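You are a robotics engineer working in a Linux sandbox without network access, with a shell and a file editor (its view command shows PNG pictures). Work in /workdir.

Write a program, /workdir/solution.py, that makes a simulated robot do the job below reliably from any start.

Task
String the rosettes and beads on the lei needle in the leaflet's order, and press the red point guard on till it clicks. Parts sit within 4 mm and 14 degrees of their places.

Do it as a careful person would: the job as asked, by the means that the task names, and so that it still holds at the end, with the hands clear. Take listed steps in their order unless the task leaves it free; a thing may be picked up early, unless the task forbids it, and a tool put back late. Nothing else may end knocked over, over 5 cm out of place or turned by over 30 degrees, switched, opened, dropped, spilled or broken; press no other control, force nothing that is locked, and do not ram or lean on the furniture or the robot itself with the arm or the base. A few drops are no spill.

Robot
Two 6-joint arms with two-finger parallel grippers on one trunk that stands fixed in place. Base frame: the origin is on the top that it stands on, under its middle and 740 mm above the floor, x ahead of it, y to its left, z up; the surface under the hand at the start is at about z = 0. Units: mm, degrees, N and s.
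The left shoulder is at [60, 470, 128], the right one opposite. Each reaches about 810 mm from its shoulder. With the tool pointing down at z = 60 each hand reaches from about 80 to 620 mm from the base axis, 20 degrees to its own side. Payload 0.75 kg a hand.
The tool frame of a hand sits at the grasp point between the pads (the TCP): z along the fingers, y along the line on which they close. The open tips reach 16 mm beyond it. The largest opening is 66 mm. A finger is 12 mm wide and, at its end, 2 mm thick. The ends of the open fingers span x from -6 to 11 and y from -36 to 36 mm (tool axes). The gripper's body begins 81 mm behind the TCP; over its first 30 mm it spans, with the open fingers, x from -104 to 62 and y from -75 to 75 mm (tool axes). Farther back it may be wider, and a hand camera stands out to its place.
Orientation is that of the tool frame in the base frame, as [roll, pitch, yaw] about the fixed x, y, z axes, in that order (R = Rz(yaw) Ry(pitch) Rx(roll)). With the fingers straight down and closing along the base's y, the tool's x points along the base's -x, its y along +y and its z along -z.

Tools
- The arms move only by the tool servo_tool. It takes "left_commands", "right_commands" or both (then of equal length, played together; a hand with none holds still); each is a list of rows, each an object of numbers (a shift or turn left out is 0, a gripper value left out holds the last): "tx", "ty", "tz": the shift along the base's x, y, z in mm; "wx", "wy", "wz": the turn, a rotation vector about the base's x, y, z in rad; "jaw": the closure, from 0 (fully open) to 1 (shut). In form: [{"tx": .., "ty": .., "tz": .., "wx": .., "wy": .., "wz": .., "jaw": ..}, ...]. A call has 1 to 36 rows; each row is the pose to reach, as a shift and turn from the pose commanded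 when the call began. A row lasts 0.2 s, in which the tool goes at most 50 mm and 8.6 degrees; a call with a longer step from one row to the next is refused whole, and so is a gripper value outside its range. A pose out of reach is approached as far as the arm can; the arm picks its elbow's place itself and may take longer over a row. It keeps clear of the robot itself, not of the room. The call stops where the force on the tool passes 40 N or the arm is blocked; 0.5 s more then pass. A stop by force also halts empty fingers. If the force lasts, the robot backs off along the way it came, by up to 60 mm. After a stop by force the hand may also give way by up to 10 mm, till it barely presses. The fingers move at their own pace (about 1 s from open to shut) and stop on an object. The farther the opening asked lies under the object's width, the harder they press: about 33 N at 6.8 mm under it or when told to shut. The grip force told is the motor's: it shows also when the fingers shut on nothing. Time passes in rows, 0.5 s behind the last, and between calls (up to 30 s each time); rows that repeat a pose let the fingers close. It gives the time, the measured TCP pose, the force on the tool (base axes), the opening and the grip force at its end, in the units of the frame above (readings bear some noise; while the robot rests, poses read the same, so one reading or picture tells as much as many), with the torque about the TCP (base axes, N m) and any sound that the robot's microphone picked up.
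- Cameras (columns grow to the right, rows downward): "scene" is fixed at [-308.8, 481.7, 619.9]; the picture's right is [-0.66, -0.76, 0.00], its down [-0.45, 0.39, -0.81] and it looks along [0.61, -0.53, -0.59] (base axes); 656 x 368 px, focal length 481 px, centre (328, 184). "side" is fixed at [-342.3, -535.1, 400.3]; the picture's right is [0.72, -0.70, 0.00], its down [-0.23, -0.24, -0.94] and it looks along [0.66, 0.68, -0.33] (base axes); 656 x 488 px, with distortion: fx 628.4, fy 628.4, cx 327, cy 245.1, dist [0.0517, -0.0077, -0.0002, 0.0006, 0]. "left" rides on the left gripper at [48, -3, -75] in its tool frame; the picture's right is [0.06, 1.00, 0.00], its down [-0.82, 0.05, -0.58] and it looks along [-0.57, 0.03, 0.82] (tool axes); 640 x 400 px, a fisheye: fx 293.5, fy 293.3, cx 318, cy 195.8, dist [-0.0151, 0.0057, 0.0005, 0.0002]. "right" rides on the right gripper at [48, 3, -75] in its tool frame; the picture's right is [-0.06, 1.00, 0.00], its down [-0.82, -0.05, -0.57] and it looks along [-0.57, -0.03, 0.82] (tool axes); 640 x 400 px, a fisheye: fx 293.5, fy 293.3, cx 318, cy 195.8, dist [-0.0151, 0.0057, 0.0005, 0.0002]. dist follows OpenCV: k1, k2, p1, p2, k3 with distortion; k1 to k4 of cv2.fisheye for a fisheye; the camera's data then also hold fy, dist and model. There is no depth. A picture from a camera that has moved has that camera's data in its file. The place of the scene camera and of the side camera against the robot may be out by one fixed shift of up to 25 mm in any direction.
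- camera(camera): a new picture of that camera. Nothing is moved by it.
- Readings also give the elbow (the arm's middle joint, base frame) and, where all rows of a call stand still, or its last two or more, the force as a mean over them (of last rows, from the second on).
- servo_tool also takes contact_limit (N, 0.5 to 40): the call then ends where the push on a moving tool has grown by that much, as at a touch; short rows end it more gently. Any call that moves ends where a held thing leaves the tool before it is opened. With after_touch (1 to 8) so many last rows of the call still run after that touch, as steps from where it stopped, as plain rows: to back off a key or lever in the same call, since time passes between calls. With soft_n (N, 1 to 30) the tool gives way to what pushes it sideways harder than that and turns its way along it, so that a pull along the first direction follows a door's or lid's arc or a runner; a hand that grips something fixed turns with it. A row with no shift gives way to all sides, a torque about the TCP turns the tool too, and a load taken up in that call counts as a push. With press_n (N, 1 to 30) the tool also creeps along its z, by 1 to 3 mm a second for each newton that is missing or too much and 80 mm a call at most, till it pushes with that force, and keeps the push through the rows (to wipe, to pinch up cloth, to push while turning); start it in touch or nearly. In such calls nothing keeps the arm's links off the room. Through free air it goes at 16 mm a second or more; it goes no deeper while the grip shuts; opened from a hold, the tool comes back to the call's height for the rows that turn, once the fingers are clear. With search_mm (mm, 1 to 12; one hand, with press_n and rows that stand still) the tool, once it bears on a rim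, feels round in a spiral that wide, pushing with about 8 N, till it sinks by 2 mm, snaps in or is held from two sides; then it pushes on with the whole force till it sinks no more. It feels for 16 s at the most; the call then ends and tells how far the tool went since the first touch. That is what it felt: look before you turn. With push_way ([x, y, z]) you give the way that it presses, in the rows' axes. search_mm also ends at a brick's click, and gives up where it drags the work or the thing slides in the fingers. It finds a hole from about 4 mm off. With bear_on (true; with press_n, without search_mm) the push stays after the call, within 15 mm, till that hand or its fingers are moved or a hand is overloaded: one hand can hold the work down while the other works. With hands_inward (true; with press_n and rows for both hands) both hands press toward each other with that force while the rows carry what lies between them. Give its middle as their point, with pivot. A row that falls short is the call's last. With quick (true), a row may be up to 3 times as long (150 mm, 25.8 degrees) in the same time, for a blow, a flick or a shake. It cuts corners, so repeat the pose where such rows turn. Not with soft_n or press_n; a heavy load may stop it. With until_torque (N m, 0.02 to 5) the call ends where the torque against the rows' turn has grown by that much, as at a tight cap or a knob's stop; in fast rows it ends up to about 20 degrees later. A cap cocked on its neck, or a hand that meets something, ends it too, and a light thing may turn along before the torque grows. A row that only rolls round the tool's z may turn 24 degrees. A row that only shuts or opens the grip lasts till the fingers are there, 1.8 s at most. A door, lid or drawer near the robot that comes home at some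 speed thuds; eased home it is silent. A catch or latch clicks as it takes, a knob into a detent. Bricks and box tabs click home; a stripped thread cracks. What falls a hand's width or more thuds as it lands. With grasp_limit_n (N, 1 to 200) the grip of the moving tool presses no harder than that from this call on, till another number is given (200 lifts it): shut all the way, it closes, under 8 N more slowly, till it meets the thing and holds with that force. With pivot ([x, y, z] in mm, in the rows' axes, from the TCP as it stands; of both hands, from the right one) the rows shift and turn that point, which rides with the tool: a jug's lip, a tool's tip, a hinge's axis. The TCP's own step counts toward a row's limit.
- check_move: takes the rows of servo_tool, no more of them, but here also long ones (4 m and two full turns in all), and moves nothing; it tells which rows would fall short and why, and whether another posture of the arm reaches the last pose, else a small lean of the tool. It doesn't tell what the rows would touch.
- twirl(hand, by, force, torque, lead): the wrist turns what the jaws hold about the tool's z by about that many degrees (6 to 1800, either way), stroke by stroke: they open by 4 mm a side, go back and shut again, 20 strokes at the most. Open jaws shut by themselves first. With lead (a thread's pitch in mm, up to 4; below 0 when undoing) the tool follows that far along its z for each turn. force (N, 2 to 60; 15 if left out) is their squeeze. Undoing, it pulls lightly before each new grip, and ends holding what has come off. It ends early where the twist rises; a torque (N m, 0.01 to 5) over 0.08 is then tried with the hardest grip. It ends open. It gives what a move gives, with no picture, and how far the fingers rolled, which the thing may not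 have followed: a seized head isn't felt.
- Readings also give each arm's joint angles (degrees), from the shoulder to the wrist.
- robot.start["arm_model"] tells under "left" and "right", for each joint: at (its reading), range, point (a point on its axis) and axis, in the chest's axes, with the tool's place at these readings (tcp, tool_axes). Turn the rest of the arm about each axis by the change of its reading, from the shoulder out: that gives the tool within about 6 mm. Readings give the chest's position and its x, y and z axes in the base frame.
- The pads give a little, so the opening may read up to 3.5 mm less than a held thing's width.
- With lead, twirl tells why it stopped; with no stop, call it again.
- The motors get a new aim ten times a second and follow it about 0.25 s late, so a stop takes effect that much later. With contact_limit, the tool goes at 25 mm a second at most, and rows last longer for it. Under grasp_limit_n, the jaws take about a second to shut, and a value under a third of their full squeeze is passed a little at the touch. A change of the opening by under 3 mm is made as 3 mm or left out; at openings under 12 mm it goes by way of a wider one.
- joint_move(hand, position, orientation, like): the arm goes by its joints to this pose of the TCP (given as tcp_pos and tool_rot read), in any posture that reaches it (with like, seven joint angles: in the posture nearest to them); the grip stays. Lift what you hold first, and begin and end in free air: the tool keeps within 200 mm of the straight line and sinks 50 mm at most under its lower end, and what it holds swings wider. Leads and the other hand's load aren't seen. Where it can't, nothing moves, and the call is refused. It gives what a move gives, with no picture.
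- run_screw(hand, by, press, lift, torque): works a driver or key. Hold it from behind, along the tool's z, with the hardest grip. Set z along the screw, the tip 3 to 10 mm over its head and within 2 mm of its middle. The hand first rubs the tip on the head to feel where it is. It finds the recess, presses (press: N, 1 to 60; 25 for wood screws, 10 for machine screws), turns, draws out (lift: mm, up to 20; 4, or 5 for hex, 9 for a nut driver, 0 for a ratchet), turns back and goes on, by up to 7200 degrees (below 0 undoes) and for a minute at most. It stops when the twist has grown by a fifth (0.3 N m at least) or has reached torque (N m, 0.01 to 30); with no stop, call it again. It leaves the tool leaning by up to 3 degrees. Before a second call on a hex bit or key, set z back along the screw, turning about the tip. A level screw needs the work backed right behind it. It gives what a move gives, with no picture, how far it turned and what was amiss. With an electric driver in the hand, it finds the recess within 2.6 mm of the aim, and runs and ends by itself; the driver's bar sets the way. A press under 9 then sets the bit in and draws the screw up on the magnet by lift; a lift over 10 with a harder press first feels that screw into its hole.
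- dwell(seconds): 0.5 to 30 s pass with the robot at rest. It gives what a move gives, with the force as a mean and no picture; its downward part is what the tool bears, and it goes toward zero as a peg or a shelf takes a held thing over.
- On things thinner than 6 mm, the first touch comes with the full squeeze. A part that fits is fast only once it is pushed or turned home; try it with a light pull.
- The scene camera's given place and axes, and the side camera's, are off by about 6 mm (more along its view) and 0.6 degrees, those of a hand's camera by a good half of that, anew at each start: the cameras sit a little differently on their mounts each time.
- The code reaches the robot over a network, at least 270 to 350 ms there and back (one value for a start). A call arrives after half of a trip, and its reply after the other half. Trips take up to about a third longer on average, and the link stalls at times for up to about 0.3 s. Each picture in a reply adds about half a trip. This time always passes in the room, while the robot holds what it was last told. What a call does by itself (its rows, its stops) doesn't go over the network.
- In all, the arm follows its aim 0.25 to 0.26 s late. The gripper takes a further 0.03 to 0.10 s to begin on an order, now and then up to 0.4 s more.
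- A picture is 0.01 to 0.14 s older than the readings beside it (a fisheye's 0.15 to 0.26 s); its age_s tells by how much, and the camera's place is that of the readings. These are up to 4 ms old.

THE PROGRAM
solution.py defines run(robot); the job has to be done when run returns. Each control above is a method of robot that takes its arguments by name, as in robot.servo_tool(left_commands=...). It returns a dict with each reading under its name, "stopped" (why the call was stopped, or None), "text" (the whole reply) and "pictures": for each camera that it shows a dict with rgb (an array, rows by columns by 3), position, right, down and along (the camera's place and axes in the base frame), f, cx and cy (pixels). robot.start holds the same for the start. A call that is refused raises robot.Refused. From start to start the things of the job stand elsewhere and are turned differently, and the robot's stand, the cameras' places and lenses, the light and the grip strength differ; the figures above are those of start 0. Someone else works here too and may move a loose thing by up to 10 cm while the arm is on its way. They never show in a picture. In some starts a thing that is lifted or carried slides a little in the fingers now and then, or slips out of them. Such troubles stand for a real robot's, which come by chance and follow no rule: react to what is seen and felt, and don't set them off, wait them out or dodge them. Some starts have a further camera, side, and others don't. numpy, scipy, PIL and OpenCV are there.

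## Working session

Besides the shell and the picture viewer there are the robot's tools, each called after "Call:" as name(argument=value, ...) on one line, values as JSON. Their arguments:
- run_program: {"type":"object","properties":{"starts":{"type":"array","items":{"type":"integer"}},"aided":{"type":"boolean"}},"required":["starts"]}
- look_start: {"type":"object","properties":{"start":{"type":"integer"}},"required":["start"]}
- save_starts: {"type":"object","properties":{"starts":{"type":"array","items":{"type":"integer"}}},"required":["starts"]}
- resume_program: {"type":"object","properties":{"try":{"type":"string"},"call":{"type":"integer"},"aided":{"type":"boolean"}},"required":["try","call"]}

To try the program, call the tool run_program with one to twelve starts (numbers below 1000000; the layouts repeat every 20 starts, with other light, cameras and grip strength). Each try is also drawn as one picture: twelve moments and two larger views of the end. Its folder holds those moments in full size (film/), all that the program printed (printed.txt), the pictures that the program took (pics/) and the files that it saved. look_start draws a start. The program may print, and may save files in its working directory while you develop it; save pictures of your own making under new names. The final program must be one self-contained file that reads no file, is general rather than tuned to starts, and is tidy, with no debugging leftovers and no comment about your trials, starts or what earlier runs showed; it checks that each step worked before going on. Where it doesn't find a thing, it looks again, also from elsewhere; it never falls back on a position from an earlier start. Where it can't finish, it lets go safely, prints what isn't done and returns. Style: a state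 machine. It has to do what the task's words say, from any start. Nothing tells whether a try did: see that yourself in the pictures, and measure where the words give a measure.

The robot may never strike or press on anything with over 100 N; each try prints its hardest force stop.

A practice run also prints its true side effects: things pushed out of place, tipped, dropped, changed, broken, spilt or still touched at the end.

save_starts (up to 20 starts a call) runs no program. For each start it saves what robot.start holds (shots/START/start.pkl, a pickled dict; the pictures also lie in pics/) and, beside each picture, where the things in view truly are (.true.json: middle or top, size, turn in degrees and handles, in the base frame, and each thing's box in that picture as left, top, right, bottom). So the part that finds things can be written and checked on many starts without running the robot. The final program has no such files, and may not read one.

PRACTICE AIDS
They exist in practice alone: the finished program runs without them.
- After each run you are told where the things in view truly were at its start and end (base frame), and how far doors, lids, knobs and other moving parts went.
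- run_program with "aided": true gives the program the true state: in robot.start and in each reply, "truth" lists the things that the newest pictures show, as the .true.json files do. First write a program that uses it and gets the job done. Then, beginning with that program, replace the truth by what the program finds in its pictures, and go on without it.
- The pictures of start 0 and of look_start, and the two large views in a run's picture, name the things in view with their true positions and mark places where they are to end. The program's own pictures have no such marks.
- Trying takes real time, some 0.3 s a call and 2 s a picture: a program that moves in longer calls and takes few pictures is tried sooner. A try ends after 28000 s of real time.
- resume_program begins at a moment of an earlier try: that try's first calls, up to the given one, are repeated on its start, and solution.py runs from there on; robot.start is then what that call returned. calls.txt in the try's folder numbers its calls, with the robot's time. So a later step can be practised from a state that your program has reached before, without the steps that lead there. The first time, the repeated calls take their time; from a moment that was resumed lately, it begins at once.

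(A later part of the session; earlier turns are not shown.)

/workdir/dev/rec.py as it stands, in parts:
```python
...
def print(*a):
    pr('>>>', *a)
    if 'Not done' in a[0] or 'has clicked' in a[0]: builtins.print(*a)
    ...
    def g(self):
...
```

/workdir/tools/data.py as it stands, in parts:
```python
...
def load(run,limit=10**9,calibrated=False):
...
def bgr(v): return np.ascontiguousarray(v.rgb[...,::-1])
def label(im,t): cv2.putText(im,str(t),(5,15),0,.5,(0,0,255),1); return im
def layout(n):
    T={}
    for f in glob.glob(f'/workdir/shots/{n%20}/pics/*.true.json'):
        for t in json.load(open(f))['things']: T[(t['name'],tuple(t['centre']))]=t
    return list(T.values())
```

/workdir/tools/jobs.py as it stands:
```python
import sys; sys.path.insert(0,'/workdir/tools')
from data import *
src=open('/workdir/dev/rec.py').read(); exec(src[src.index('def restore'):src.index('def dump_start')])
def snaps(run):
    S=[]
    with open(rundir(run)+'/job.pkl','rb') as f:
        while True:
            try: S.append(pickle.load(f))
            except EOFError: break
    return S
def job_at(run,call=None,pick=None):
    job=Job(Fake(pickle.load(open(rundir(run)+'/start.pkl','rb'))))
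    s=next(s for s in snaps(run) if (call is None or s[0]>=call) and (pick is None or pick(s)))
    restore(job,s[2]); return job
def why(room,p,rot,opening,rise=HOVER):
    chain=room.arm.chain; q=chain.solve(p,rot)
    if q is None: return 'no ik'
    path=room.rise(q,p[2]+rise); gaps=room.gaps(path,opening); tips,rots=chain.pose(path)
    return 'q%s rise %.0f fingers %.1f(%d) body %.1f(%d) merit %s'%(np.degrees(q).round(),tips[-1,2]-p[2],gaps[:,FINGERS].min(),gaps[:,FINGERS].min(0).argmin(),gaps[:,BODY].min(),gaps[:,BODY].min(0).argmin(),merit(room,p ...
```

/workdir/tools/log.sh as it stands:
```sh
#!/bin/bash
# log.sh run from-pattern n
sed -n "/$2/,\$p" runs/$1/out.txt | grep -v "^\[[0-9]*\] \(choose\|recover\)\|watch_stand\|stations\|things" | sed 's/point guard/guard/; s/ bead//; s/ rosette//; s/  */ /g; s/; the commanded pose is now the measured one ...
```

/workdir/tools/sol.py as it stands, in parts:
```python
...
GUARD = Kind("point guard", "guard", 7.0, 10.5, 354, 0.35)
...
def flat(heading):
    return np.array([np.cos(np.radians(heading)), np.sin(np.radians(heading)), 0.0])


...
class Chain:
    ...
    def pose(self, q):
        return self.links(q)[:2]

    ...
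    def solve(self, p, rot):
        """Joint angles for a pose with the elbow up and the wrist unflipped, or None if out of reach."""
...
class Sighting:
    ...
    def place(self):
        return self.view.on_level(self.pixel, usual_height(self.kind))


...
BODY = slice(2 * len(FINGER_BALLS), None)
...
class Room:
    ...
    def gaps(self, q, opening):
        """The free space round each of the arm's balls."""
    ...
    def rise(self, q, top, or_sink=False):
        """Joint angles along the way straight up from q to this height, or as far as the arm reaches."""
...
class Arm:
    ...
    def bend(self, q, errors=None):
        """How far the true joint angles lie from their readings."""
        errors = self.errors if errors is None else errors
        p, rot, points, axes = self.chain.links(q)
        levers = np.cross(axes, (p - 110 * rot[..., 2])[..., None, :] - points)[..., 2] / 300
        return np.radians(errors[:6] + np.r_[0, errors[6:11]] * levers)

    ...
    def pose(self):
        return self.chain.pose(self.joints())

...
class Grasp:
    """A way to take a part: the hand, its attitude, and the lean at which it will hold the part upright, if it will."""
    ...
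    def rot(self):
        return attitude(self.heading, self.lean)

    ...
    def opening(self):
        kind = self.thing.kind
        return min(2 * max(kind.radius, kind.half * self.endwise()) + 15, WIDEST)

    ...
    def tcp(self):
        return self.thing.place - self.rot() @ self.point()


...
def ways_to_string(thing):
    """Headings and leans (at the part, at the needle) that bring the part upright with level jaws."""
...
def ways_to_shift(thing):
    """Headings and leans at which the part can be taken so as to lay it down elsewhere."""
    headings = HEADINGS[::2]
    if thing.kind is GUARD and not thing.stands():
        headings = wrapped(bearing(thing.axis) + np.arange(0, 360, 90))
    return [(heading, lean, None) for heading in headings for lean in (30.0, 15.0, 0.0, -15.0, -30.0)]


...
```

Call:
run_program(starts=[24,35,47,28,32,38,31,36], aided=true)

```text
start 24: the program ran to its end; ended at 1312 s after 765 calls; force stops 0; side effects: none; picture: runs/030_start24/film.png
truly, at the start (base frame, mm): large black bead middle [72.0, -231.0, 11.0], turned 55.0 degrees; blue rosette middle [180.0, 235.0, 21.0], turned -90.0 degrees; purple bead middle [296.0, -290.0, 16.0], turned 99.0 degrees; pink rosette middle [180.0, 75.0, 21.0], turned -90.0 degrees; green bead middle [102.0, -334.0, 7.0], turned 91.0 degrees; white rosette middle [180.0, 155.0, 21.0], turned -90.0 degrees; large black bead middle [117.0, -117.0, 20.0], turned 29.0 degrees; pink rosette middle [270.0, 155.0, 21.0], turned -90.0 degrees; purple bead middle [356.0, -267.0, 16.0], turned 179.0 degrees; white rosette middle [270.0, 235.0, 21.0], turned -90.0 degrees; green bead middle [326.0, -39.0, 16.0], turned 101.0 degrees; blue rosette middle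 [270.0, 75.0, 21.0], turned -90.0 degrees; point guard middle [311.0, -97.0, 16.0], turned 152.0 degrees; lei leaflet middle [498.0, -85.0, 133.0], turned -91.0 degrees; lei needle board middle [245.0, -50.0, 12.0], turned -90.0 degrees; needle stand middle [210.0, -50.0, 103.0], turned -90.0 degrees
truly, at the end (base frame, mm): large black bead middle [209.0, -47.0, 46.0], turned 38.0 degrees; blue rosette middle [178.0, 237.0, 21.0], turned -90.0 degrees; purple bead middle [209.0, -48.0, 145.0], turned -116.0 degrees; pink rosette middle [209.0, -48.0, 134.0], turned -114.0 degrees; green bead middle [102.0, -334.0, 7.0], turned 91.0 degrees; white rosette middle [209.0, -48.0, 156.0], turned -93.0 degrees; large black bead middle [209.0, -48.0, 119.0], turned -7.0 degrees; pink rosette middle [208.0, -48.0, 83.0], turned -93.0 degrees; purple bead middle [209.0, -48.0, 72.0], turned -102.0 degrees; white rosette middle [209.0, -48.0, 104.0], turned -94.0 degrees; green bead middle [209.0, -48.0, 94.0], turned 38.0 degrees; blue rosette middle [209.0, -49.0, 61.0], turned -95.0 degrees; point guard middle [309.0, -96.0, 16.0], turned -133.0 degrees; teal t-shirt middle [465.0, -606.0, 28.0], its own corners (two of the hem, then the upper outer ends) [[402.0, -588.0, 2.0], [431.0, -675.0, 2.0], [461.0, -702.0, 1.0], [421.0, -524.0, 1.0]], the middle of its top edge [565.0, -627.0, 2.0], 20% lying open
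Not done: stringing green bead, blue rosette, point guard; pressing the point guard home.

start 35: the program ran to its end; ended at 1560 s after 949 calls; force stops 0; side effects: none; picture: runs/030_start35/film.png
truly, at the start (base frame, mm): large black bead middle [472.0, -227.0, 20.0], turned -166.0 degrees; blue rosette middle [280.0, 335.0, 21.0], turned -90.0 degrees; purple bead middle [205.0, -134.0, 7.0], turned -127.0 degrees; pink rosette middle [280.0, 175.0, 21.0], turned -90.0 degrees; green bead middle [152.0, -266.0, 7.0], turned 15.0 degrees; white rosette middle [280.0, 255.0, 21.0], turned -90.0 degrees; large black bead middle [358.0, -304.0, 11.0], turned -156.0 degrees; pink rosette middle [370.0, 255.0, 21.0], turned -90.0 degrees; purple bead middle [408.0, 95.0, 16.0], turned 81.0 degrees; white rosette middle [370.0, 335.0, 21.0], turned -90.0 degrees; green bead middle [359.0, -52.0, 16.0], turned -151.0 degrees; blue rosette middle [370.0, 175.0, 21.0], turned -90.0 degrees; point guard middle [355.0, -156.0, 16.0], turned -176.0 degrees; needle stand middle [310.0, 50.0, 103.0], turned -90.0 degrees; lei needle board middle [345.0, 50.0, 12.0], turned -90.0 degrees; lei leaflet middle [596.0, 21.0, 133.0], turned -90.0 degrees
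truly, at the end (base frame, mm): large black bead middle [309.0, 51.0, 46.0], turned -113.0 degrees; blue rosette middle [308.0, 50.0, 178.0], turned -2.0 degrees; purple bead middle [309.0, 51.0, 145.0], turned -92.0 degrees; pink rosette middle [308.0, 50.0, 83.0], turned -95.0 degrees; green bead middle [309.0, 50.0, 94.0], turned -140.0 degrees; white rosette middle [308.0, 51.0, 156.0], turned 40.0 degrees; large black bead middle [308.0, 51.0, 119.0], turned 146.0 degrees; pink rosette middle [308.0, 51.0, 134.0], turned -4.0 degrees; purple bead middle [308.0, 51.0, 72.0], turned 146.0 degrees; white rosette middle [309.0, 51.0, 104.0], turned -7.0 degrees; green bead middle [308.0, 51.0, 167.0], turned -151.0 degrees; blue rosette middle [308.0, 50.0, 61.0], turned -91.0 degrees; point guard middle [308.0, 51.0, 198.0], turned -134.0 degrees; folded teal t-shirt middle [190.0, -675.0, 31.0], turned -89.0 degrees; folded teal t-shirt middle [200.0, -671.0, 10.0], turned -91.0 degrees; teal t-shirt middle [565.0, -506.0, 28.0], its own corners (two of the hem, then the upper outer ends) [[502.0, -488.0, 2.0], [531.0, -575.0, 2.0], [561.0, -602.0, 1.0], [521.0, -424.0, 1.0]], the middle of its top edge [665.0, -527.0, 2.0], 20% lying open
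The lei is strung and the point guard has clicked on.

start 47: the program ran to its end; ended at 1580 s after 1021 calls; force stops 0; side effects: none; picture: runs/030_start47/film.png
truly, at the start (base frame, mm): large black bead middle [124.0, -216.0, 11.0], turned 55.0 degrees; blue rosette middle [230.0, 235.0, 21.0], turned -90.0 degrees; purple bead middle [180.0, 111.0, 16.0], turned -137.0 degrees; pink rosette middle [230.0, 75.0, 21.0], turned -90.0 degrees; green bead middle [149.0, -369.0, 9.0], turned -163.0 degrees; white rosette middle [230.0, 155.0, 21.0], turned -90.0 degrees; large black bead middle [110.0, -59.0, 11.0], turned 124.0 degrees; pink rosette middle [320.0, 155.0, 21.0], turned -90.0 degrees; purple bead middle [379.0, -160.0, 16.0], turned 103.0 degrees; white rosette middle [320.0, 235.0, 21.0], turned -90.0 degrees; green bead middle [373.0, 38.0, 16.0], turned 145.0 degrees; blue rosette middle [320.0, 75.0, 21.0], turned -90.0 degrees; point guard middle [334.0, -214.0, 16.0], turned 140.0 degrees; lei leaflet middle [556.0, 25.0, 133.0], turned -95.0 degrees; needle stand middle [260.0, -50.0, 103.0], turned -90.0 degrees; lei needle board middle [295.0, -50.0, 12.0], turned -90.0 degrees
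truly, at the end (base frame, mm): large black bead middle [259.0, -49.0, 46.0], turned -19.0 degrees; blue rosette middle [259.0, -49.0, 178.0], turned -90.0 degrees; purple bead middle [259.0, -48.0, 145.0], turned -75.0 degrees; pink rosette middle [259.0, -49.0, 83.0], turned -91.0 degrees; green bead middle [258.0, -49.0, 167.0], turned -66.0 degrees; white rosette middle [259.0, -49.0, 156.0], turned -90.0 degrees; large black bead middle [260.0, -49.0, 119.0], turned 117.0 degrees; pink rosette middle [259.0, -49.0, 134.0], turned -112.0 degrees; purple bead middle [259.0, -49.0, 72.0], turned -157.0 degrees; white rosette middle [259.0, -49.0, 104.0], turned -93.0 degrees; green bead middle [259.0, -49.0, 94.0], turned 131.0 degrees; blue rosette middle [259.0, -49.0, 61.0], turned -89.0 degrees; point guard middle [259.0, -49.0, 198.0], turned -95.0 degrees; teal t-shirt middle [515.0, -606.0, 28.0], its own corners (two of the hem, then the upper outer ends) [[452.0, -588.0, 2.0], [481.0, -675.0, 2.0], [511.0, -702.0, 1.0], [471.0, -524.0, 1.0]], the middle of its top edge [615.0, -627.0, 2.0], 20% lying open; folded teal t-shirt middle [140.0, -775.0, 31.0], turned -89.0 degrees
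The lei is strung and the point guard has clicked on.

start 28: the program ran to its end; ended at 1191 s after 785 calls; force stops 0; side effects: none; picture: runs/030_start28/film.png
truly, at the start (base frame, mm): large black bead middle [204.0, -164.0, 20.0], turned -95.0 degrees; blue rosette middle [230.0, 235.0, 21.0], turned -90.0 degrees; purple bead middle [154.0, -65.0, 9.0], turned 91.0 degrees; pink rosette middle [230.0, 75.0, 21.0], turned -90.0 degrees; green bead middle [265.0, -295.0, 16.0], turned -77.0 degrees; white rosette middle [230.0, 155.0, 21.0], turned -90.0 degrees; large black bead middle [146.0, -159.0, 11.0], turned -13.0 degrees; pink rosette middle [320.0, 155.0, 21.0], turned -90.0 degrees; purple bead middle [353.0, -110.0, 16.0], turned -26.0 degrees; white rosette middle [320.0, 235.0, 21.0], turned -90.0 degrees; green bead middle [378.0, 23.0, 16.0], turned 128.0 degrees; blue rosette middle [320.0, 75.0, 21.0], turned -90.0 degrees; point guard middle [328.0, -250.0, 16.0], turned -88.0 degrees; needle stand middle [260.0, -50.0, 103.0], turned -90.0 degrees; lei needle board middle [295.0, -50.0, 12.0], turned -90.0 degrees; lei leaflet middle [573.0, 6.0, 133.0], turned -90.0 degrees
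truly, at the end (base frame, mm): large black bead middle [258.0, -47.0, 46.0], turned -176.0 degrees; blue rosette middle [258.0, -47.0, 178.0], turned -89.0 degrees; purple bead middle [258.0, -47.0, 145.0], turned 30.0 degrees; pink rosette middle [258.0, -47.0, 134.0], turned -94.0 degrees; green bead middle [257.0, -48.0, 94.0], turned -157.0 degrees; white rosette middle [258.0, -47.0, 156.0], turned -92.0 degrees; large black bead middle [259.0, -48.0, 119.0], turned 85.0 degrees; pink rosette middle [258.0, -48.0, 83.0], turned -94.0 degrees; purple bead middle [258.0, -47.0, 72.0], turned -17.0 degrees; white rosette middle [257.0, -48.0, 104.0], turned -94.0 degrees; green bead middle [258.0, -47.0, 167.0], turned 108.0 degrees; blue rosette middle [257.0, -48.0, 61.0], turned -95.0 degrees; point guard middle [258.0, -48.0, 198.0], turned -63.0 degrees; teal t-shirt middle [515.0, -606.0, 28.0], its own corners (two of the hem, then the upper outer ends) [[452.0, -588.0, 2.0], [481.0, -675.0, 2.0], [511.0, -702.0, 1.0], [471.0, -524.0, 1.0]], the middle of its top edge [615.0, -627.0, 2.0], 20% lying open; folded teal t-shirt middle [140.0, -775.0, 31.0], turned -89.0 degrees
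The lei is strung and the point guard has clicked on.

start 32: the program ran to its end; ended at 1360 s after 900 calls; force stops 0; side effects: none; picture: runs/030_start32/film.png
truly, at the start (base frame, mm): large black bead middle [176.0, 63.0, 20.0], turned 162.0 degrees; blue rosette middle [230.0, 335.0, 21.0], turned -90.0 degrees; purple bead middle [151.0, -59.0, 7.0], turned -46.0 degrees; pink rosette middle [230.0, 175.0, 21.0], turned -90.0 degrees; green bead middle [145.0, -268.0, 9.0], turned -102.0 degrees; white rosette middle [230.0, 255.0, 21.0], turned -90.0 degrees; large black bead middle [151.0, -7.0, 11.0], turned 65.0 degrees; pink rosette middle [320.0, 255.0, 21.0], turned -90.0 degrees; purple bead middle [396.0, 71.0, 16.0], turned 136.0 degrees; white rosette middle [320.0, 335.0, 21.0], turned -90.0 degrees; green bead middle [376.0, 222.0, 16.0], turned -49.0 degrees; blue rosette middle [320.0, 175.0, 21.0], turned -90.0 degrees; point guard middle [418.0, -168.0, 16.0], turned -6.0 degrees; needle stand middle [260.0, 50.0, 103.0], turned -90.0 degrees; lei needle board middle [295.0, 50.0, 12.0], turned -90.0 degrees; lei leaflet middle [561.0, 138.0, 133.0], turned -95.0 degrees
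truly, at the end (base frame, mm): large black bead middle [260.0, 50.0, 46.0], turned 86.0 degrees; blue rosette middle [259.0, 50.0, 178.0], turned 89.0 degrees; purple bead middle [259.0, 50.0, 145.0], turned -113.0 degrees; pink rosette middle [259.0, 50.0, 134.0], turned -91.0 degrees; green bead middle [259.0, 50.0, 167.0], turned -46.0 degrees; white rosette middle [259.0, 50.0, 156.0], turned 90.0 degrees; large black bead middle [260.0, 50.0, 119.0], turned -64.0 degrees; pink rosette middle [260.0, 50.0, 83.0], turned -93.0 degrees; purple bead middle [260.0, 50.0, 72.0], turned 67.0 degrees; white rosette middle [260.0, 50.0, 104.0], turned -96.0 degrees; green bead middle [259.0, 50.0, 94.0], turned -30.0 degrees; blue rosette middle [260.0, 50.0, 61.0], turned -94.0 degrees; point guard middle [260.0, 50.0, 198.0], turned -35.0 degrees; teal t-shirt middle [515.0, -506.0, 28.0], its own corners (two of the hem, then the upper outer ends) [[452.0, -488.0, 2.0], [481.0, -575.0, 2.0], [511.0, -602.0, 1.0], [471.0, -424.0, 1.0]], the middle of its top edge [615.0, -527.0, 2.0], 20% lying open; folded teal t-shirt middle [140.0, -675.0, 31.0], turned -89.0 degrees; folded teal t-shirt middle [150.0, -671.0, 10.0], turned -91.0 degrees
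The lei is strung and the point guard has clicked on.

start 38: the program ran to its end; ended at 1440 s after 869 calls; force stops 0; side effects: none; picture: runs/030_start38/film.png
truly, at the start (base frame, mm): large black bead middle [66.0, 47.0, 11.0], turned 76.0 degrees; blue rosette middle [180.0, 285.0, 21.0], turned -90.0 degrees; purple bead middle [335.0, -300.0, 16.0], turned 160.0 degrees; pink rosette middle [180.0, 125.0, 21.0], turned -90.0 degrees; green bead middle [98.0, -246.0, 9.0], turned 96.0 degrees; white rosette middle [180.0, 205.0, 21.0], turned -90.0 degrees; large black bead middle [280.0, -307.0, 20.0], turned 39.0 degrees; pink rosette middle [270.0, 205.0, 21.0], turned -90.0 degrees; purple bead middle [345.0, -124.0, 16.0], turned -144.0 degrees; white rosette middle [270.0, 285.0, 21.0], turned -90.0 degrees; green bead middle [337.0, 23.0, 16.0], turned -49.0 degrees; blue rosette middle [270.0, 125.0, 21.0], turned -90.0 degrees; point guard middle [271.0, -129.0, 16.0], turned 149.0 degrees; lei leaflet middle [496.0, -28.0, 133.0], turned -88.0 degrees; needle stand middle [210.0, 0.0, 103.0], turned -90.0 degrees; lei needle board middle [245.0, 0.0, 12.0], turned -90.0 degrees
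truly, at the end (base frame, mm): large black bead middle [208.0, 1.0, 119.0], turned -163.0 degrees; blue rosette middle [209.0, 2.0, 178.0], turned -178.0 degrees; purple bead middle [208.0, 2.0, 145.0], turned -72.0 degrees; pink rosette middle [208.0, 2.0, 83.0], turned -91.0 degrees; green bead middle [209.0, 2.0, 94.0], turned -25.0 degrees; white rosette middle [209.0, 2.0, 104.0], turned -179.0 degrees; large black bead middle [209.0, 2.0, 46.0], turned -121.0 degrees; pink rosette middle [208.0, 2.0, 134.0], turned 5.0 degrees; purple bead middle [209.0, 2.0, 72.0], turned -92.0 degrees; white rosette middle [209.0, 2.0, 156.0], turned 87.0 degrees; green bead middle [209.0, 1.0, 167.0], turned 28.0 degrees; blue rosette middle [209.0, 2.0, 61.0], turned 8.0 degrees; point guard middle [209.0, 2.0, 198.0], turned -159.0 degrees; teal t-shirt middle [465.0, -556.0, 28.0], its own corners (two of the hem, then the upper outer ends) [[402.0, -538.0, 2.0], [431.0, -625.0, 2.0], [461.0, -652.0, 1.0], [421.0, -474.0, 1.0]], the middle of its top edge [565.0, -577.0, 2.0], 20% lying open; folded teal t-shirt middle [90.0, -725.0, 31.0], turned -89.0 degrees; folded teal t-shirt middle [100.0, -721.0, 10.0], turned -91.0 degrees
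The lei is strung and the point guard has clicked on.

start 31: the program ran to its end; ended at 1455 s after 937 calls; force stops 0; side effects: none; picture: runs/030_start31/film.png
truly, at the start (base frame, mm): large black bead middle [148.0, -156.0, 20.0], turned -72.0 degrees; blue rosette middle [180.0, 285.0, 21.0], turned -90.0 degrees; purple bead middle [197.0, -89.0, 16.0], turned -26.0 degrees; pink rosette middle [180.0, 125.0, 21.0], turned -90.0 degrees; green bead middle [208.0, -301.0, 16.0], turned 178.0 degrees; white rosette middle [180.0, 205.0, 21.0], turned -90.0 degrees; large black bead middle [252.0, -343.0, 11.0], turned -26.0 degrees; pink rosette middle [270.0, 205.0, 21.0], turned -90.0 degrees; purple bead middle [325.0, 100.0, 16.0], turned -42.0 degrees; white rosette middle [270.0, 285.0, 21.0], turned -90.0 degrees; green bead middle [328.0, -194.0, 16.0], turned -78.0 degrees; blue rosette middle [270.0, 125.0, 21.0], turned -90.0 degrees; point guard middle [333.0, -33.0, 16.0], turned -177.0 degrees; lei leaflet middle [507.0, 68.0, 133.0], turned -91.0 degrees; lei needle board middle [245.0, 0.0, 12.0], turned -90.0 degrees; needle stand middle [210.0, 0.0, 103.0], turned -90.0 degrees
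truly, at the end (base frame, mm): large black bead middle [209.0, 0.0, 46.0], turned 132.0 degrees; blue rosette middle [209.0, 0.0, 61.0], turned 179.0 degrees; purple bead middle [209.0, 0.0, 72.0], turned -4.0 degrees; pink rosette middle [209.0, 0.0, 83.0], turned -90.0 degrees; green bead middle [209.0, 0.0, 167.0], turned 27.0 degrees; white rosette middle [209.0, 0.0, 156.0], turned -180.0 degrees; large black bead middle [210.0, 1.0, 119.0], turned 89.0 degrees; pink rosette middle [209.0, 0.0, 134.0], turned -3.0 degrees; purple bead middle [210.0, 0.0, 145.0], turned -59.0 degrees; white rosette middle [210.0, 0.0, 104.0], turned 5.0 degrees; green bead middle [210.0, 1.0, 94.0], turned -10.0 degrees; blue rosette middle [210.0, 0.0, 178.0], turned -91.0 degrees; point guard middle [210.0, 0.0, 198.0], turned 46.0 degrees; teal t-shirt middle [465.0, -556.0, 28.0], its own corners (two of the hem, then the upper outer ends) [[402.0, -538.0, 2.0], [431.0, -625.0, 2.0], [461.0, -652.0, 1.0], [421.0, -474.0, 1.0]], the middle of its top edge [565.0, -577.0, 2.0], 20% lying open; folded teal t-shirt middle [90.0, -725.0, 31.0], turned -89.0 degrees; folded teal t-shirt middle [100.0, -721.0, 10.0], turned -91.0 degrees
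The lei is strung and the point guard has clicked on.

start 36: the program ran to its end; ended at 1467 s after 809 calls; force stops 5, the hardest at 55 N; side effects: none; picture: runs/030_start36/film.png
truly, at the start (base frame, mm): large black bead middle [228.0, -161.0, 20.0], turned 131.0 degrees; blue rosette middle [180.0, 335.0, 21.0], turned -90.0 degrees; purple bead middle [227.0, -40.0, 16.0], turned -72.0 degrees; pink rosette middle [180.0, 175.0, 21.0], turned -90.0 degrees; green bead middle [-3.0, -270.0, 7.0], turned -154.0 degrees; white rosette middle [180.0, 255.0, 21.0], turned -90.0 degrees; large black bead middle [277.0, -212.0, 20.0], turned 46.0 degrees; pink rosette middle [270.0, 255.0, 21.0], turned -90.0 degrees; purple bead middle [358.0, -60.0, 16.0], turned 37.0 degrees; white rosette middle [270.0, 335.0, 21.0], turned -90.0 degrees; green bead middle [330.0, 104.0, 16.0], turned -166.0 degrees; blue rosette middle [270.0, 175.0, 21.0], turned -90.0 degrees; point guard middle [401.0, 155.0, 7.0], turned -4.0 degrees; needle stand middle [210.0, 50.0, 103.0], turned -90.0 degrees; lei needle board middle [245.0, 50.0, 12.0], turned -90.0 degrees; lei leaflet middle [513.0, 13.0, 133.0], turned -91.0 degrees
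truly, at the end (base frame, mm): large black bead middle [209.0, 49.0, 119.0], turned -149.0 degrees; blue rosette middle [209.0, 49.0, 178.0], turned -29.0 degrees; purple bead middle [209.0, 50.0, 72.0], turned -88.0 degrees; pink rosette middle [209.0, 50.0, 83.0], turned -88.0 degrees; green bead middle [209.0, 49.0, 167.0], turned 11.0 degrees; white rosette middle [209.0, 49.0, 156.0], turned 128.0 degrees; large black bead middle [209.0, 50.0, 46.0], turned -163.0 degrees; pink rosette middle [209.0, 50.0, 134.0], turned -14.0 degrees; purple bead middle [209.0, 50.0, 145.0], turned 31.0 degrees; white rosette middle [209.0, 49.0, 104.0], turned -5.0 degrees; green bead middle [209.0, 49.0, 94.0], turned -87.0 degrees; blue rosette middle [209.0, 49.0, 61.0], turned 3.0 degrees; point guard middle [401.0, 155.0, 7.0], turned -4.0 degrees; teal t-shirt middle [465.0, -506.0, 28.0], its own corners (two of the hem, then the upper outer ends) [[402.0, -488.0, 2.0], [431.0, -575.0, 2.0], [461.0, -602.0, 1.0], [421.0, -424.0, 1.0]], the middle of its top edge [565.0, -527.0, 2.0], 20% lying open; folded teal t-shirt middle [90.0, -675.0, 31.0], turned -89.0 degrees; folded teal t-shirt middle [100.0, -671.0, 10.0], turned -91.0 degrees
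Not done: stringing point guard; pressing the point guard home.
```

```bash
cd /workdir; for s in 24 35 47 28 32 38 31 36; do echo "== $s $(tail -1 runs/030_start$s/out.txt)"; grep ">>> Setback\|slipped" runs/030_start$s/out.txt | cut -c5-130 | uniq -c | head -16; done
```

```text
== 24 real time 2204 cpu 57
      1 Setback: the right arm was stopped in row 5 (right hand): the held thing left the tool; the commanded pose is now the measured
      1 The black bead has slipped out of the fingers.
      1 Setback: the black bead is no longer where it was.
      1 Setback: the right arm was stopped in row 5 (right hand): the held thing left the tool; the commanded pose is now the measured
      1 The black bead has slipped out of the fingers.
      1 Setback: the right hand has no clear way to [ 116. -330.   52.].
      2 Setback: the right hand has no clear way to [ 116. -330.   53.].
      1 Setback: the right hand has no clear way to [ 114. -332.   56.].
      1 Setback: the right hand has no clear way to [ 112. -331.   54.].
      1 Setback: the right hand has no clear way to [ 114. -332.   55.].
      1 Setback: the right hand has no clear way to [ 113. -330.   55.].
      1 Setback: the right hand has no clear way to [ 111. -331.   55.].
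      1 Setback: the right hand has no clear way to [ 115. -331.   56.].
      1 Setback: the right hand has no clear way to [ 113. -330.   54.].
      1 Setback: the right hand has no clear way to [ 111. -331.   56.].
      1 Setback: no hand can get at the green bead.
== 35 real time 2957 cpu 49
      6 Setback: the black bead does not go over the needle's point.
      1 Setback: the left arm was stopped in row 16 (left hand): the held thing left the tool; the commanded pose is now the measured 
      1 The white rosette has slipped out of the fingers.
      1 Setback: the left arm was stopped in row 6 (left hand): the held thing left the tool; the commanded pose is now the measured o
      1 The white rosette has slipped out of the fingers.
      1 Setback: the white rosette has moved.
== 47 real time 3226 cpu 53
      1 Setback: the left arm was stopped in row 7 (left hand): the held thing left the tool; the commanded pose is now the measured o
      1 The purple bead has slipped out of the fingers.
      1 Setback: the left arm was stopped in row 8 (left hand): the held thing left the tool; the commanded pose is now the measured o
      1 The pink rosette has slipped out of the fingers.
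      1 Setback: the pink rosette is not properly between the fingers.
      6 Setback: the pink rosette does not go over the needle's point.
== 28 real time 2454 cpu 42
== 32 real time 2534 cpu 51
      1 Setback: the point guard has moved.
      1 Setback: the point guard is no longer where it was.
      1 Setback: the fingers met something beside the point guard.
== 38 real time 2826 cpu 49
      1 Setback: the green bead is no longer where it was.
      1 Setback: the left arm was stopped in row 6 (left hand): the held thing left the tool; the commanded pose is now the measured o
      1 The white rosette has slipped out of the fingers.
      2 Setback: the white rosette is not properly between the fingers.
== 31 real time 2859 cpu 51
      3 Setback: the right hand has no room to look round [311. -71.  29.].
      1 Setback: the right arm was stopped in row 19 (right hand): the held thing left the tool; the commanded pose is now the measure
      1 The point guard has slipped out of the fingers.
== 36 real time 2810 cpu 55
      3 Setback: no hand can get at the point guard.
      1 Setback: the left arm was stopped in row 21 (left hand): the force on the tool passed its limit at 55 N (the readings are from
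      1 Setback: the left arm was stopped in row 7 (left hand): the force on the tool passed its limit at 51 N (the readings are from 
      3 Setback: no hand can get at the point guard.
      1 Setback: the left arm was stopped in row 23 (left hand): the force on the tool passed its limit at 42 N (the readings are from
      1 Setback: the left arm was stopped in row 6 (left hand): the force on the tool passed its limit at 52 N (the readings are from 
      1 Setback: no hand can get at the point guard.
      1 Setback: the left arm was stopped in row 21 (left hand): the force on the tool passed its limit at 54 N (the readings are from
      1 Setback: the point guard is no longer where it was.
```

```bash
cd /workdir && tools/log.sh 030_start36 "choose 12" 60; grep things runs/030_start36/out.txt | cut -c1-600
```

```text
[700] inspect 12 guard left h30 l30 u30.0 [397 158 7]
 inspect v[119, 120] guard: d[-0.1 -1.6 -0.3] tilt 94 fit 0.19 n[60, 60] m[0, 0] s0.99 | err [-4.4 1.2 -0] true [401 155 7] tilt 90
>>> Setback: no hand can get at the guard.
[706] search 12 
[711] inspect 12 guard left h15 l30 u30.0 [396 157 11]
 inspect v[123, 124] guard: d[0.1 -1.2 -3.1] tilt 82 fit 0.15 n[60, 60] m[0, 0] s0.97 | err [-5 1.2 0.9] true [401 155 7] tilt 90
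>>> Setback: no hand can get at the guard.
[718] search 12 
[723] inspect 12 guard left h15 l30 u30.0 [396 157 10]
 inspect v[127, 128] guard: d[-0.2 -1 -2.7] tilt 82 fit 0.07 n[60, 60] m[0, 0] s0.98 | err [-4.8 1.3 0.2] true [401 155 7] tilt 90
>>> Setback: no hand can get at the guard.
[730] search 12 
[735] inspect 12 guard left h30 l30 u30.0 [397 158 10]
 call 737 heard None stopped stopped in row 21 (left hand): the force on the tool passed its limit at 55 N (the readings are from after the stop) w 65.9 F [0 1.3 4.5] at 
>>> Setback: the left arm was stopped in row 21 (left hand): the force on the tool passed its limit at 55 N (the readings are from after the stop).
[739] inspect 12 guard left h30 l30 u30.0 [397 158 10]
 call 740 heard None stopped stopped in row 7 (left hand): the force on the tool passed its limit at 51 N (the readings are from after the stop) w 65.9 F [1.3 0.5 5.6] at
>>> Setback: the left arm was stopped in row 7 (left hand): the force on the tool passed its limit at 51 N (the readings are from after the stop).
[742] inspect 12 guard left h30 l30 u30.0 [397 158 10]
 inspect v[131, 132] guard: d[-0.1 -1.2 -3.9] tilt 88 fit 0.25 n[60, 60] m[0, 0] s0.99 | err [-4.4 1.3 -1.1] true [401 155 7] tilt 90
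>>> Setback: no hand can get at the guard.
[748] search 12 
[753] inspect 12 guard left h15 l30 u30.0 [396 157 9]
 inspect v[135, 136] guard: d[0.3 -0.5 -2.8] tilt 82 fit 0.17 n[60, 60] m[0, 0] s0.98 | err [-4.5 1.6 -0.3] true [401 155 7] tilt 90
>>> Setback: no hand can get at the guard.
[760] search 12 
[765] inspect 12 guard left h15 l30 u30.0 [396 157 11]
 inspect v[139, 140] guard: d[0.4 -0.4 -4.4] tilt 82 fit 0.11 n[60, 60] m[0, 0] s0.98 | err [-4.7 1.4 -0.4] true [401 155 7] tilt 90
>>> Setback: no hand can get at the guard.
[773] search 12 
[780] inspect 12 guard left h30 l30 u30.0 [397 157 11]
 call 782 heard None stopped stopped in row 23 (left hand): the force on the tool passed its limit at 42 N (the readings are from after the stop) w 65.5 F [2.2 1.8 -5.2] 
>>> Setback: the left arm was stopped in row 23 (left hand): the force on the tool passed its limit at 42 N (the readings are from after the stop).
[783] inspect 12 guard left h30 l30 u30.0 [397 157 11]
 call 784 heard None stopped stopped in row 6 (left hand): the force on the tool passed its limit at 52 N (the readings are from after the stop) w 65.5 F [0.2 1.9 4.3] at
>>> Setback: the left arm was stopped in row 6 (left hand): the force on the tool passed its limit at 52 N (the readings are from after the stop).
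[786] inspect 12 guard left h30 l30 u30.0 [397 157 11]
 inspect v[144, 145] guard: d[-0.1 -0.8 -3.9] tilt 87 fit 0.18 n[60, 60] m[0, 0] s0.98 | err [-4.3 1 -0.2] true [401 155 7] tilt 90
>>> Setback: no hand can get at the guard.
[792] search 12 
[797] inspect 12 guard left h30 l30 u30.0 [396 158 9]
 call 799 heard None stopped stopped in row 21 (left hand): the force on the tool passed its limit at 54 N (the readings are from after the stop) w 65.5 F [1.1 0.6 5] at 
>>> Setback: the left arm was stopped in row 21 (left hand): the force on the tool passed its limit at 54 N (the readings are from after the stop).
[801] inspect 12 guard left h30 l30 u30.0 [396 158 9]
 inspect v[148, 149] guard: NONE ('1.79', [60, 60])
 inspect v[148, 149] guard: NONE ('1.87', [60, 60])
 inspect v[148, 149] guard: NONE ('1.83', [60, 60])
>>> Setback: the guard is no longer where it was.
[805] give_up 12 
>>> Not done: stringing guard; pressing the point guard home.
real time 2810 cpu 55
    things [('point gua', 396, 157, 7), ('green bea', 325, 105, 15), ('purple be', 223, -39, 16), ('blue rose', 265, 176, 20), ('pink rose', 265, 257, 18), ('white ros', 264, 335, 22), ('pink rose', 175, 177, 17), ('white ros', 175, 255, 24), ('purple be', 354, -58, 15), ('black bea', 274, -211, 16), ('black bea', 225, -160, 17), ('blue rose', 175, 336, 20), ('green bea', -3, -270, 13)] [205.53  51.24  20.32]
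```

```bash
cd /workdir && grep "stopped stopped" runs/030_start36/out.txt | sed 's/.*stop) //' ; ls runs/030_start36/film | head -20; cat > /tmp/d36.py <<'E'
import sys; sys.path.insert(0,'/workdir/tools')
from jobs import *
job=job_at('030_start36',735); print(job.easel, job.board)
print([ (t['name'],t['centre'],t.get('size'),t.get('tilt')) for t in layout(16) if 'lei' in t['name']])
robot,arms,views=load('030_start36',calibrated=True)
cv2.imwrite('view/a.png',np.vstack([np.hstack([label(bgr(views[i]),i) for i in r]) for r in ((117,119),(120,131))]))
for i in (119,120,123,124,131,132,148,149):
    v=views[i]; print(i,v.arm.chain.pose(v.q+v.arm.bend(v.q))[0].round(),np.degrees(v.q).round())
E
python3 /tmp/d36.py
```

```text
    call 737 heard None stopped stopped in row 21 (left hand): the force on the tool passed its limit at 55 N (the readings are from after the stop); the commanded pose is now the measured one w 65.9 F [0.  1.3 4.5] at [348.6  155.42 128.14]
    call 740 heard None stopped stopped in row 7 (left hand): the force on the tool passed its limit at 51 N (the readings are from after the stop); the commanded pose is now the measured one w 65.9 F [1.3 0.5 5.6] at [349.8  154.39 131.68]
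    call 782 heard None stopped stopped in row 23 (left hand): the force on the tool passed its limit at 42 N (the readings are from after the stop); the commanded pose is now the measured one w 65.5 F [ 2.2  1.8 -5.2] at [343.92 161.12 114.41]
    call 784 heard None stopped stopped in row 6 (left hand): the force on the tool passed its limit at 52 N (the readings are from after the stop); the commanded pose is now the measured one w 65.5 F [0.2 1.9 4.3] at [347.55 147.53 131.55]
    call 799 heard None stopped stopped in row 21 (left hand): the force on the tool passed its limit at 54 N (the readings are from after the stop); the commanded pose is now the measured one w 65.5 F [1.1 0.6 5. ] at [346.92 154.99 133.44]
00_0s.png
01_46s.png
02_116s.png
03_173s.png
04_243s.png
05_340s.png
06_520s.png
07_721s.png
08_897s.png
09_1051s.png
10_1297s.png
11_1467s.png
[[  -0.87    0.01    0.5  -352.91]
 [  -0.01   -1.      0.    206.71]
 [   0.01    1.     -0.    260.22]
 [   0.      0.      1.    270.  ]] [[  -1.     -0.     -0.   -110.53]
 [   1.      0.      0.    370.53]
 [  -0.     -1.     -0.    278.76]
 [   0.      1.      0.    381.24]
 [   0.      0.      1.      9.  ]]
[('lei leaflet', [513.0, 13.0, 133.0], [420.0, 193.0, 265.0], 0), ('lei needle board', [245.0, 50.0, 12.0], [660.0, 260.0, 23.0], 0)]
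119 [338. 166.  70.] [ 61.  18. 102. -31.  65. -73.]
120 [371. 110.  69.] [ 61.  29.  84. -30.  70. -77.]
123 [341. 177.  74.] [ 60.  12. 110. -34.  55. -85.]
124 [335. 148.  72.] [ 62.  16. 104. -33.  58. -84.]
131 [346. 162.  88.] [ 61.  16. 102. -32.  64. -73.]
132 [373. 107.  74.] [ 61.  28.  85. -31.  69. -77.]
148 [341. 163.  73.] [ 61.  17. 103. -33.  63. -73.]
149 [371. 107.  72.] [ 61.  28.  85. -31.  69. -77.]
```

View /workdir/view/a.png

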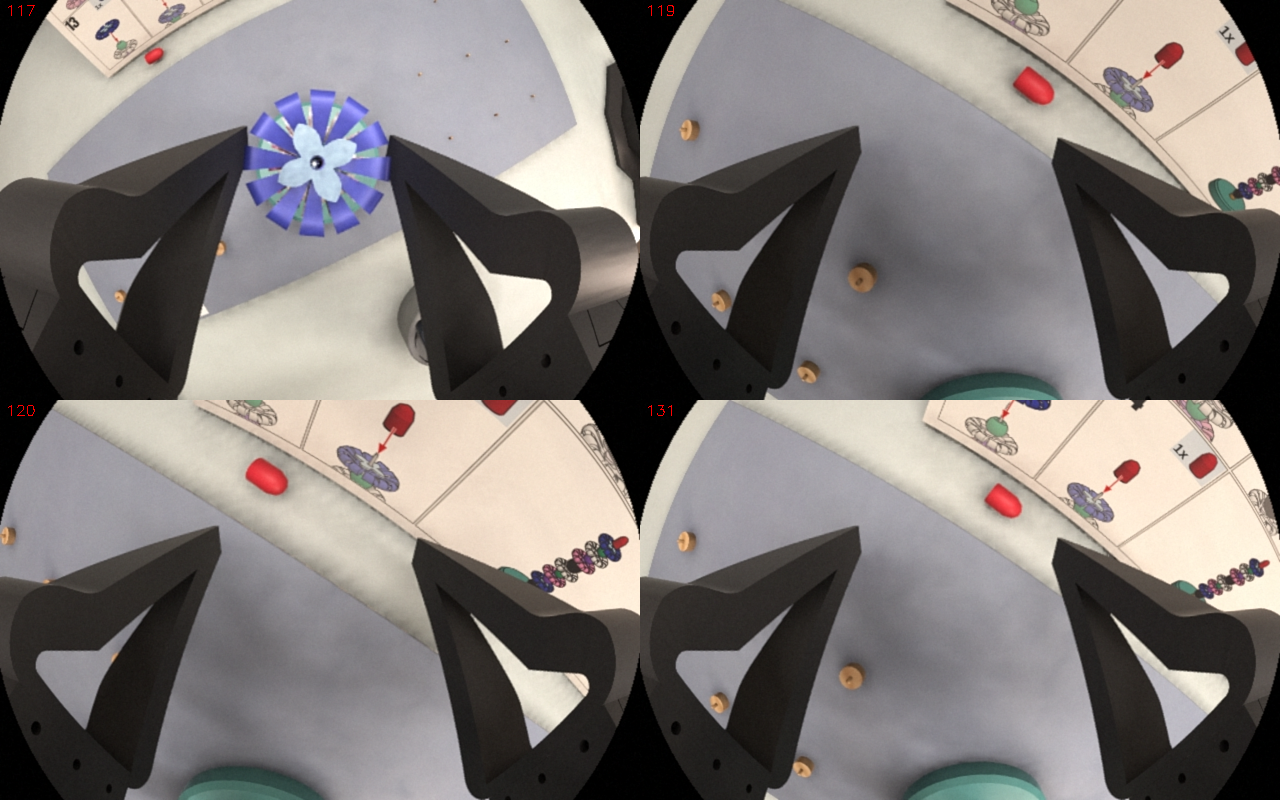

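View /workdir/runs/030_start36/film.png

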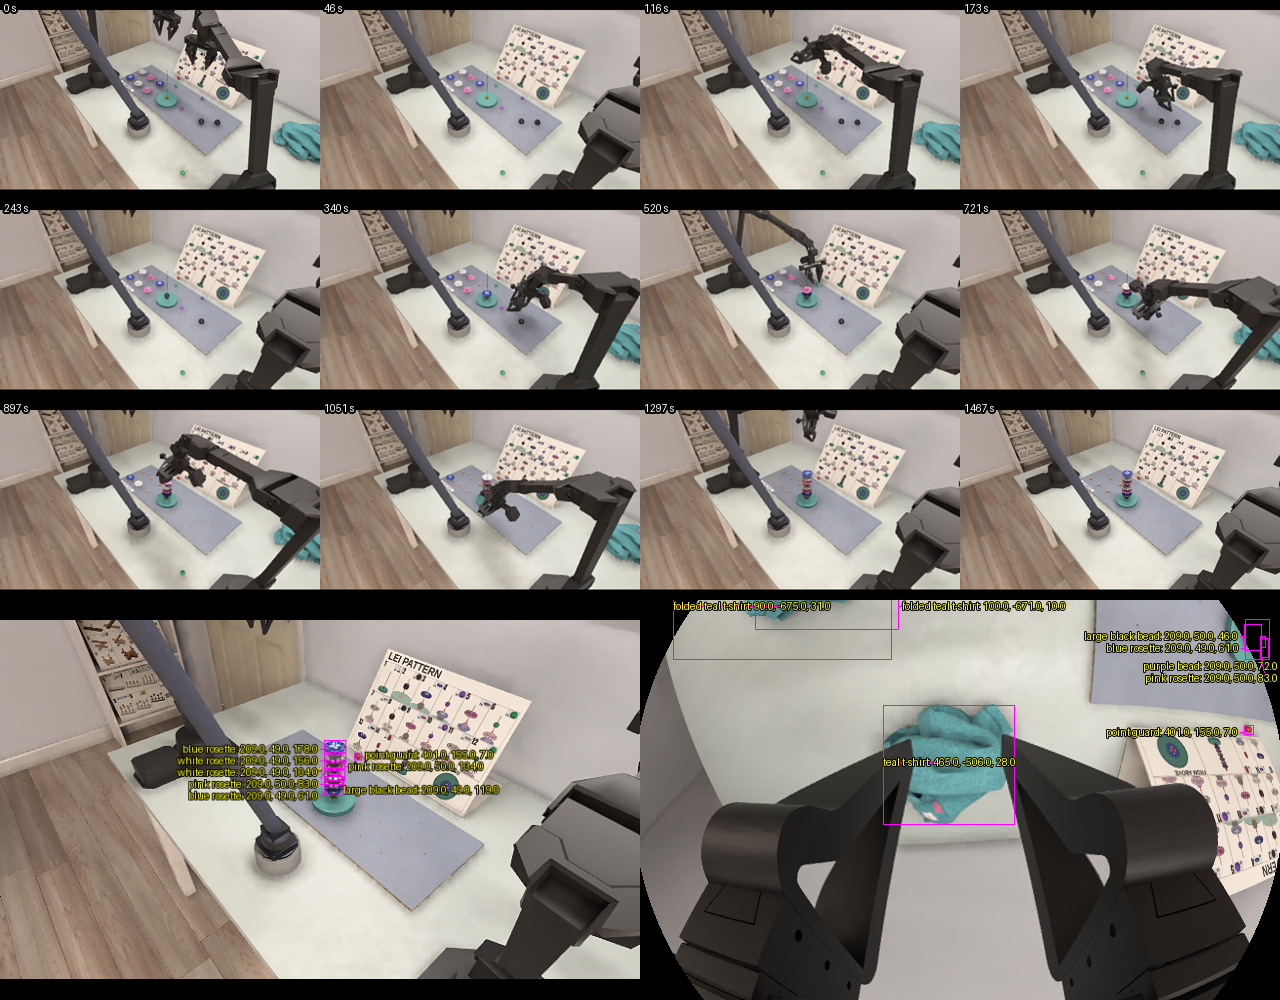

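```bash
cd /workdir && cat > /tmp/d36.py <<'E'
import sys; sys.path.insert(0,'/workdir/tools')
from jobs import *
job=job_at('030_start36',735); arm=job.arms[0]; g=[t for t in job.loose if t.kind is GUARD][0]; print(g.place,job.stand.place)
gr=Grasp(arm,g,30.,30.,30.); room=job.room(arm)
for off in ((12,32,63),(12,-32,63)):
    p=gr.tcp()-gr.rot()@off; print(p, why(room,p,gr.rot(),66))
    q=arm.chain.solve(p,gr.rot()); print(room.gaps(room.rise(q,200),66)[:,BODY].round())
    for z in (100,140,178,197): print(z,(np.r_[job.stand.place[:2],z]-p)@gr.rot())
print(why(job.room(arm,g,True),gr.tcp(),gr.rot(),gr.opening()))
g.place=np.array([396.5,156.5,7.]); g.axis=flat(-94)
for arm in job.arms:
  room=job.room(arm,g,True)
  for w in ways_to_string(g)+ways_to_shift(g):
    gr=Grasp(arm,g,*w); s=why(room,gr.tcp(),gr.rot(),gr.opening())
    if s!='no ik': print(arm.hand,np.round(w[:2]),w[2],s)
E
python3 /tmp/d36.py
```

```text
[396.61 157.51   9.83] [205.86  51.18  19.98]
[339.77 161.65  68.01] q[ 62.  18. 103. -34.  64. -72.] rise 48 fingers 41.8(5) body 1.7(4) merit None
[[ 94.  78.  70.  71.   2.  33. 122.  48.  36.  36.  62. 102. 150. 191. 213. 205. 203.]
 [ 94.  78.  70.  71.   2.  33. 130.  49.  44.  48.  73. 111. 158. 199. 215. 206. 204.]
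 [ 94.  78.  70.  71.   2.  33. 134.  53.  53.  61.  83. 120. 167. 207. 218. 208. 206.]
 [ 95.  79.  71.  73.   2.  34. 136.  59.  63.  73.  94. 130. 175. 214. 220. 210. 207.]
 [ 97.  82.  74.  76.   2.  38. 139.  67.  75.  85. 106. 139. 183. 221. 223. 213. 208.]
 [102.  87.  80.  81.   3.  44. 143.  76.  87.  97. 116. 149. 191. 228. 226. 215. 209.]
 [107.  94.  86.  88.  10.  53. 149.  87. 100. 110. 127. 159. 199. 235. 230. 217. 210.]
 [115. 101.  95.  96.  20.  63. 155.  98. 111. 123. 138. 168. 207. 241. 233. 219. 210.]
 [123. 110. 104. 105.  31.  75. 163. 110. 124. 137. 149. 178. 215. 248. 236. 221. 211.]
 [132. 120. 114. 116.  44.  87. 171. 122. 136. 150. 160. 187. 222. 253. 240. 223. 212.]]
100 [-132.27   28.71 -113.3 ]
140 [-112.27   28.71 -147.94]
178 [ -93.27   28.71 -180.85]
197 [ -83.77   28.71 -197.31]
[371.77 106.22  68.01] q[ 61.  29.  85. -32.  70. -76.] rise 48 fingers 34.9(5) body 5.1(4) merit 19.174473693548013
[[ 70.  70.  80.  96.   5.  36.  94.  50.  38.  38.  42.  68. 107. 143. 180. 210. 194.]
 [ 70.  70.  80.  97.   5.  36. 102.  51.  46.  50.  54.  78. 116. 151. 187. 212. 194.]
 [ 70.  70.  80.  97.   5.  36. 109.  55.  55.  62.  64.  88. 125. 158. 193. 213. 195.]
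 [ 72.  72.  82.  98.   5.  36. 116.  61.  65.  75.  75.  98. 133. 166. 199. 215. 196.]
 [ 75.  75.  85. 101.   5.  40. 124.  69.  76.  86.  86. 107. 142. 173. 205. 216. 197.]
 [ 80.  80.  89. 105.   7.  46. 131.  78.  88.  99.  97. 117. 150. 179. 211. 218. 197.]
 [ 87.  87.  96. 111.  13.  55. 139.  88. 101. 111. 108. 126. 158. 186. 216. 220. 198.]
 [ 95.  95. 103. 118.  22.  65. 146.  99. 113. 124. 119. 136. 166. 192. 220. 221. 198.]
 [105. 105. 112. 126.  33.  76. 154. 111. 125. 138. 131. 145. 173. 198. 225. 223. 198.]
 [115. 115. 122. 135.  46.  88. 162. 123. 137. 151. 143. 155. 181. 204. 228. 225. 198.]]
100 [-132.27  -35.29 -113.3 ]
140 [-112.27  -35.29 -147.94]
178 [ -93.27  -35.29 -180.85]
197 [ -83.77  -35.29 -197.31]
q[ 56.  28.  97. -36.  58. -74.] rise 48 fingers -0.4(6) body 25.5(4) merit 22.63768318263535
left [-94. -32.] 58.0 q[ 52.  46.  65. -21.  94. 141.] rise 48 fingers -4.3(0) body -6.4(0) merit None
left [-94.  30.] None q[ 31.  22. 107.  40.  44.  89.] rise 48 fingers -8.1(1) body -11.6(0) merit None
left [-94.  15.] None q[ 37.  24.  99.  17.  50. 113.] rise 48 fingers -6.2(1) body -5.0(0) merit None
left [-94.   0.] None q[ 43.  29.  90.   0.  61. 129.] rise 48 fingers -5.4(0) body -2.3(0) merit None
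left [-94. -15.] None q[ 48.  35.  79. -11.  76. 137.] rise 48 fingers -4.8(0) body -2.0(0) merit None
left [-94. -30.] None q[ 52.  44.  67. -20.  92. 141.] rise 48 fingers -4.3(0) body -5.7(0) merit None
left [-4. 30.] None q[  53.   20.  111.  -41.   35. -100.] rise 48 fingers -6.5(0) body 17.3(4) merit None
left [-4. 15.] None q[  48.   23.  101.  -14.   46. -127.] rise 48 fingers -8.1(1) body 27.7(6) merit None
left [-4.  0.] None q[  43.   29.   90.   -0.   61. -141.] rise 48 fingers -9.0(1) body 0.4(6) merit None
left [ -4. -15.] None q[  39.   37.   77.    9.   79. -148.] rise 48 fingers -8.3(1) body -18.0(6) merit None
left [ -4. -30.] None q[  36.   47.   61.   15.   97. -150.] rise 48 fingers -9.6(4) body -26.5(9) merit None
left [86. 30.] None q[ 52.  44.  67. -20.  92. -39.] rise 48 fingers -4.3(5) body -5.7(3) merit None
left [86. 15.] None q[ 48.  35.  79. -11.  76. -43.] rise 48 fingers -4.8(5) body -2.0(3) merit None
left [86.  0.] None q[ 43.  29.  90.  -0.  62. -51.] rise 48 fingers -5.4(5) body -2.3(3) merit None
left [ 86. -15.] None q[ 37.  24.  99.  16.  50. -67.] rise 48 fingers -6.2(6) body -5.0(3) merit None
left [ 86. -30.] None q[ 31.  22. 107.  40.  44. -91.] rise 48 fingers -8.1(6) body -11.6(3) merit None
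left [176.  30.] None q[36. 47. 61. 16. 97. 30.] rise 48 fingers -9.6(9) body -33.0(4) merit None
left [176.  15.] None q[39. 37. 76.  9. 79. 32.] rise 48 fingers -8.3(6) body -33.0(4) merit None
left [176.   0.] None q[43. 29. 90.  0. 62. 39.] rise 48 fingers -9.0(6) body -27.2(4) merit None
left [176. -15.] None q[ 48.  23. 101. -14.  46.  53.] rise 48 fingers -8.1(6) body 9.3(4) merit None
left [176. -30.] None q[ 53.  20. 111. -41.  35.  80.] rise 48 fingers -6.5(5) body 39.1(6) merit None
```

```bash
cd /workdir && python3 - <<'E'
import cv2,numpy as np
ims=[cv2.imread(f'runs/030_start36/film/{n}.png') for n in ('09_1051s','07_721s','05_340s','06_520s')]
print(ims[0].shape)
def crop(im,c):
    h,w=im.shape[:2]; x,y=int(c[0]*w),int(c[1]*h); r=int(w*.16)
    return cv2.resize(cv2.getRectSubPix(im,(2*r,int(1.5*r)),(x,y)),(640,480),interpolation=cv2.INTER_CUBIC)
C=[(.58,.5),(.63,.5),(.68,.55),(.54,.3)]
o=[np.clip(255*(crop(i,c)/255.)**.6,0,255).astype(np.uint8) for i,c in zip(ims,C)]
cv2.imwrite('view/a.png',np.vstack([np.hstack(o[:2]),np.hstack(o[2:])]))
E
```

```text
(400, 640, 3)
```

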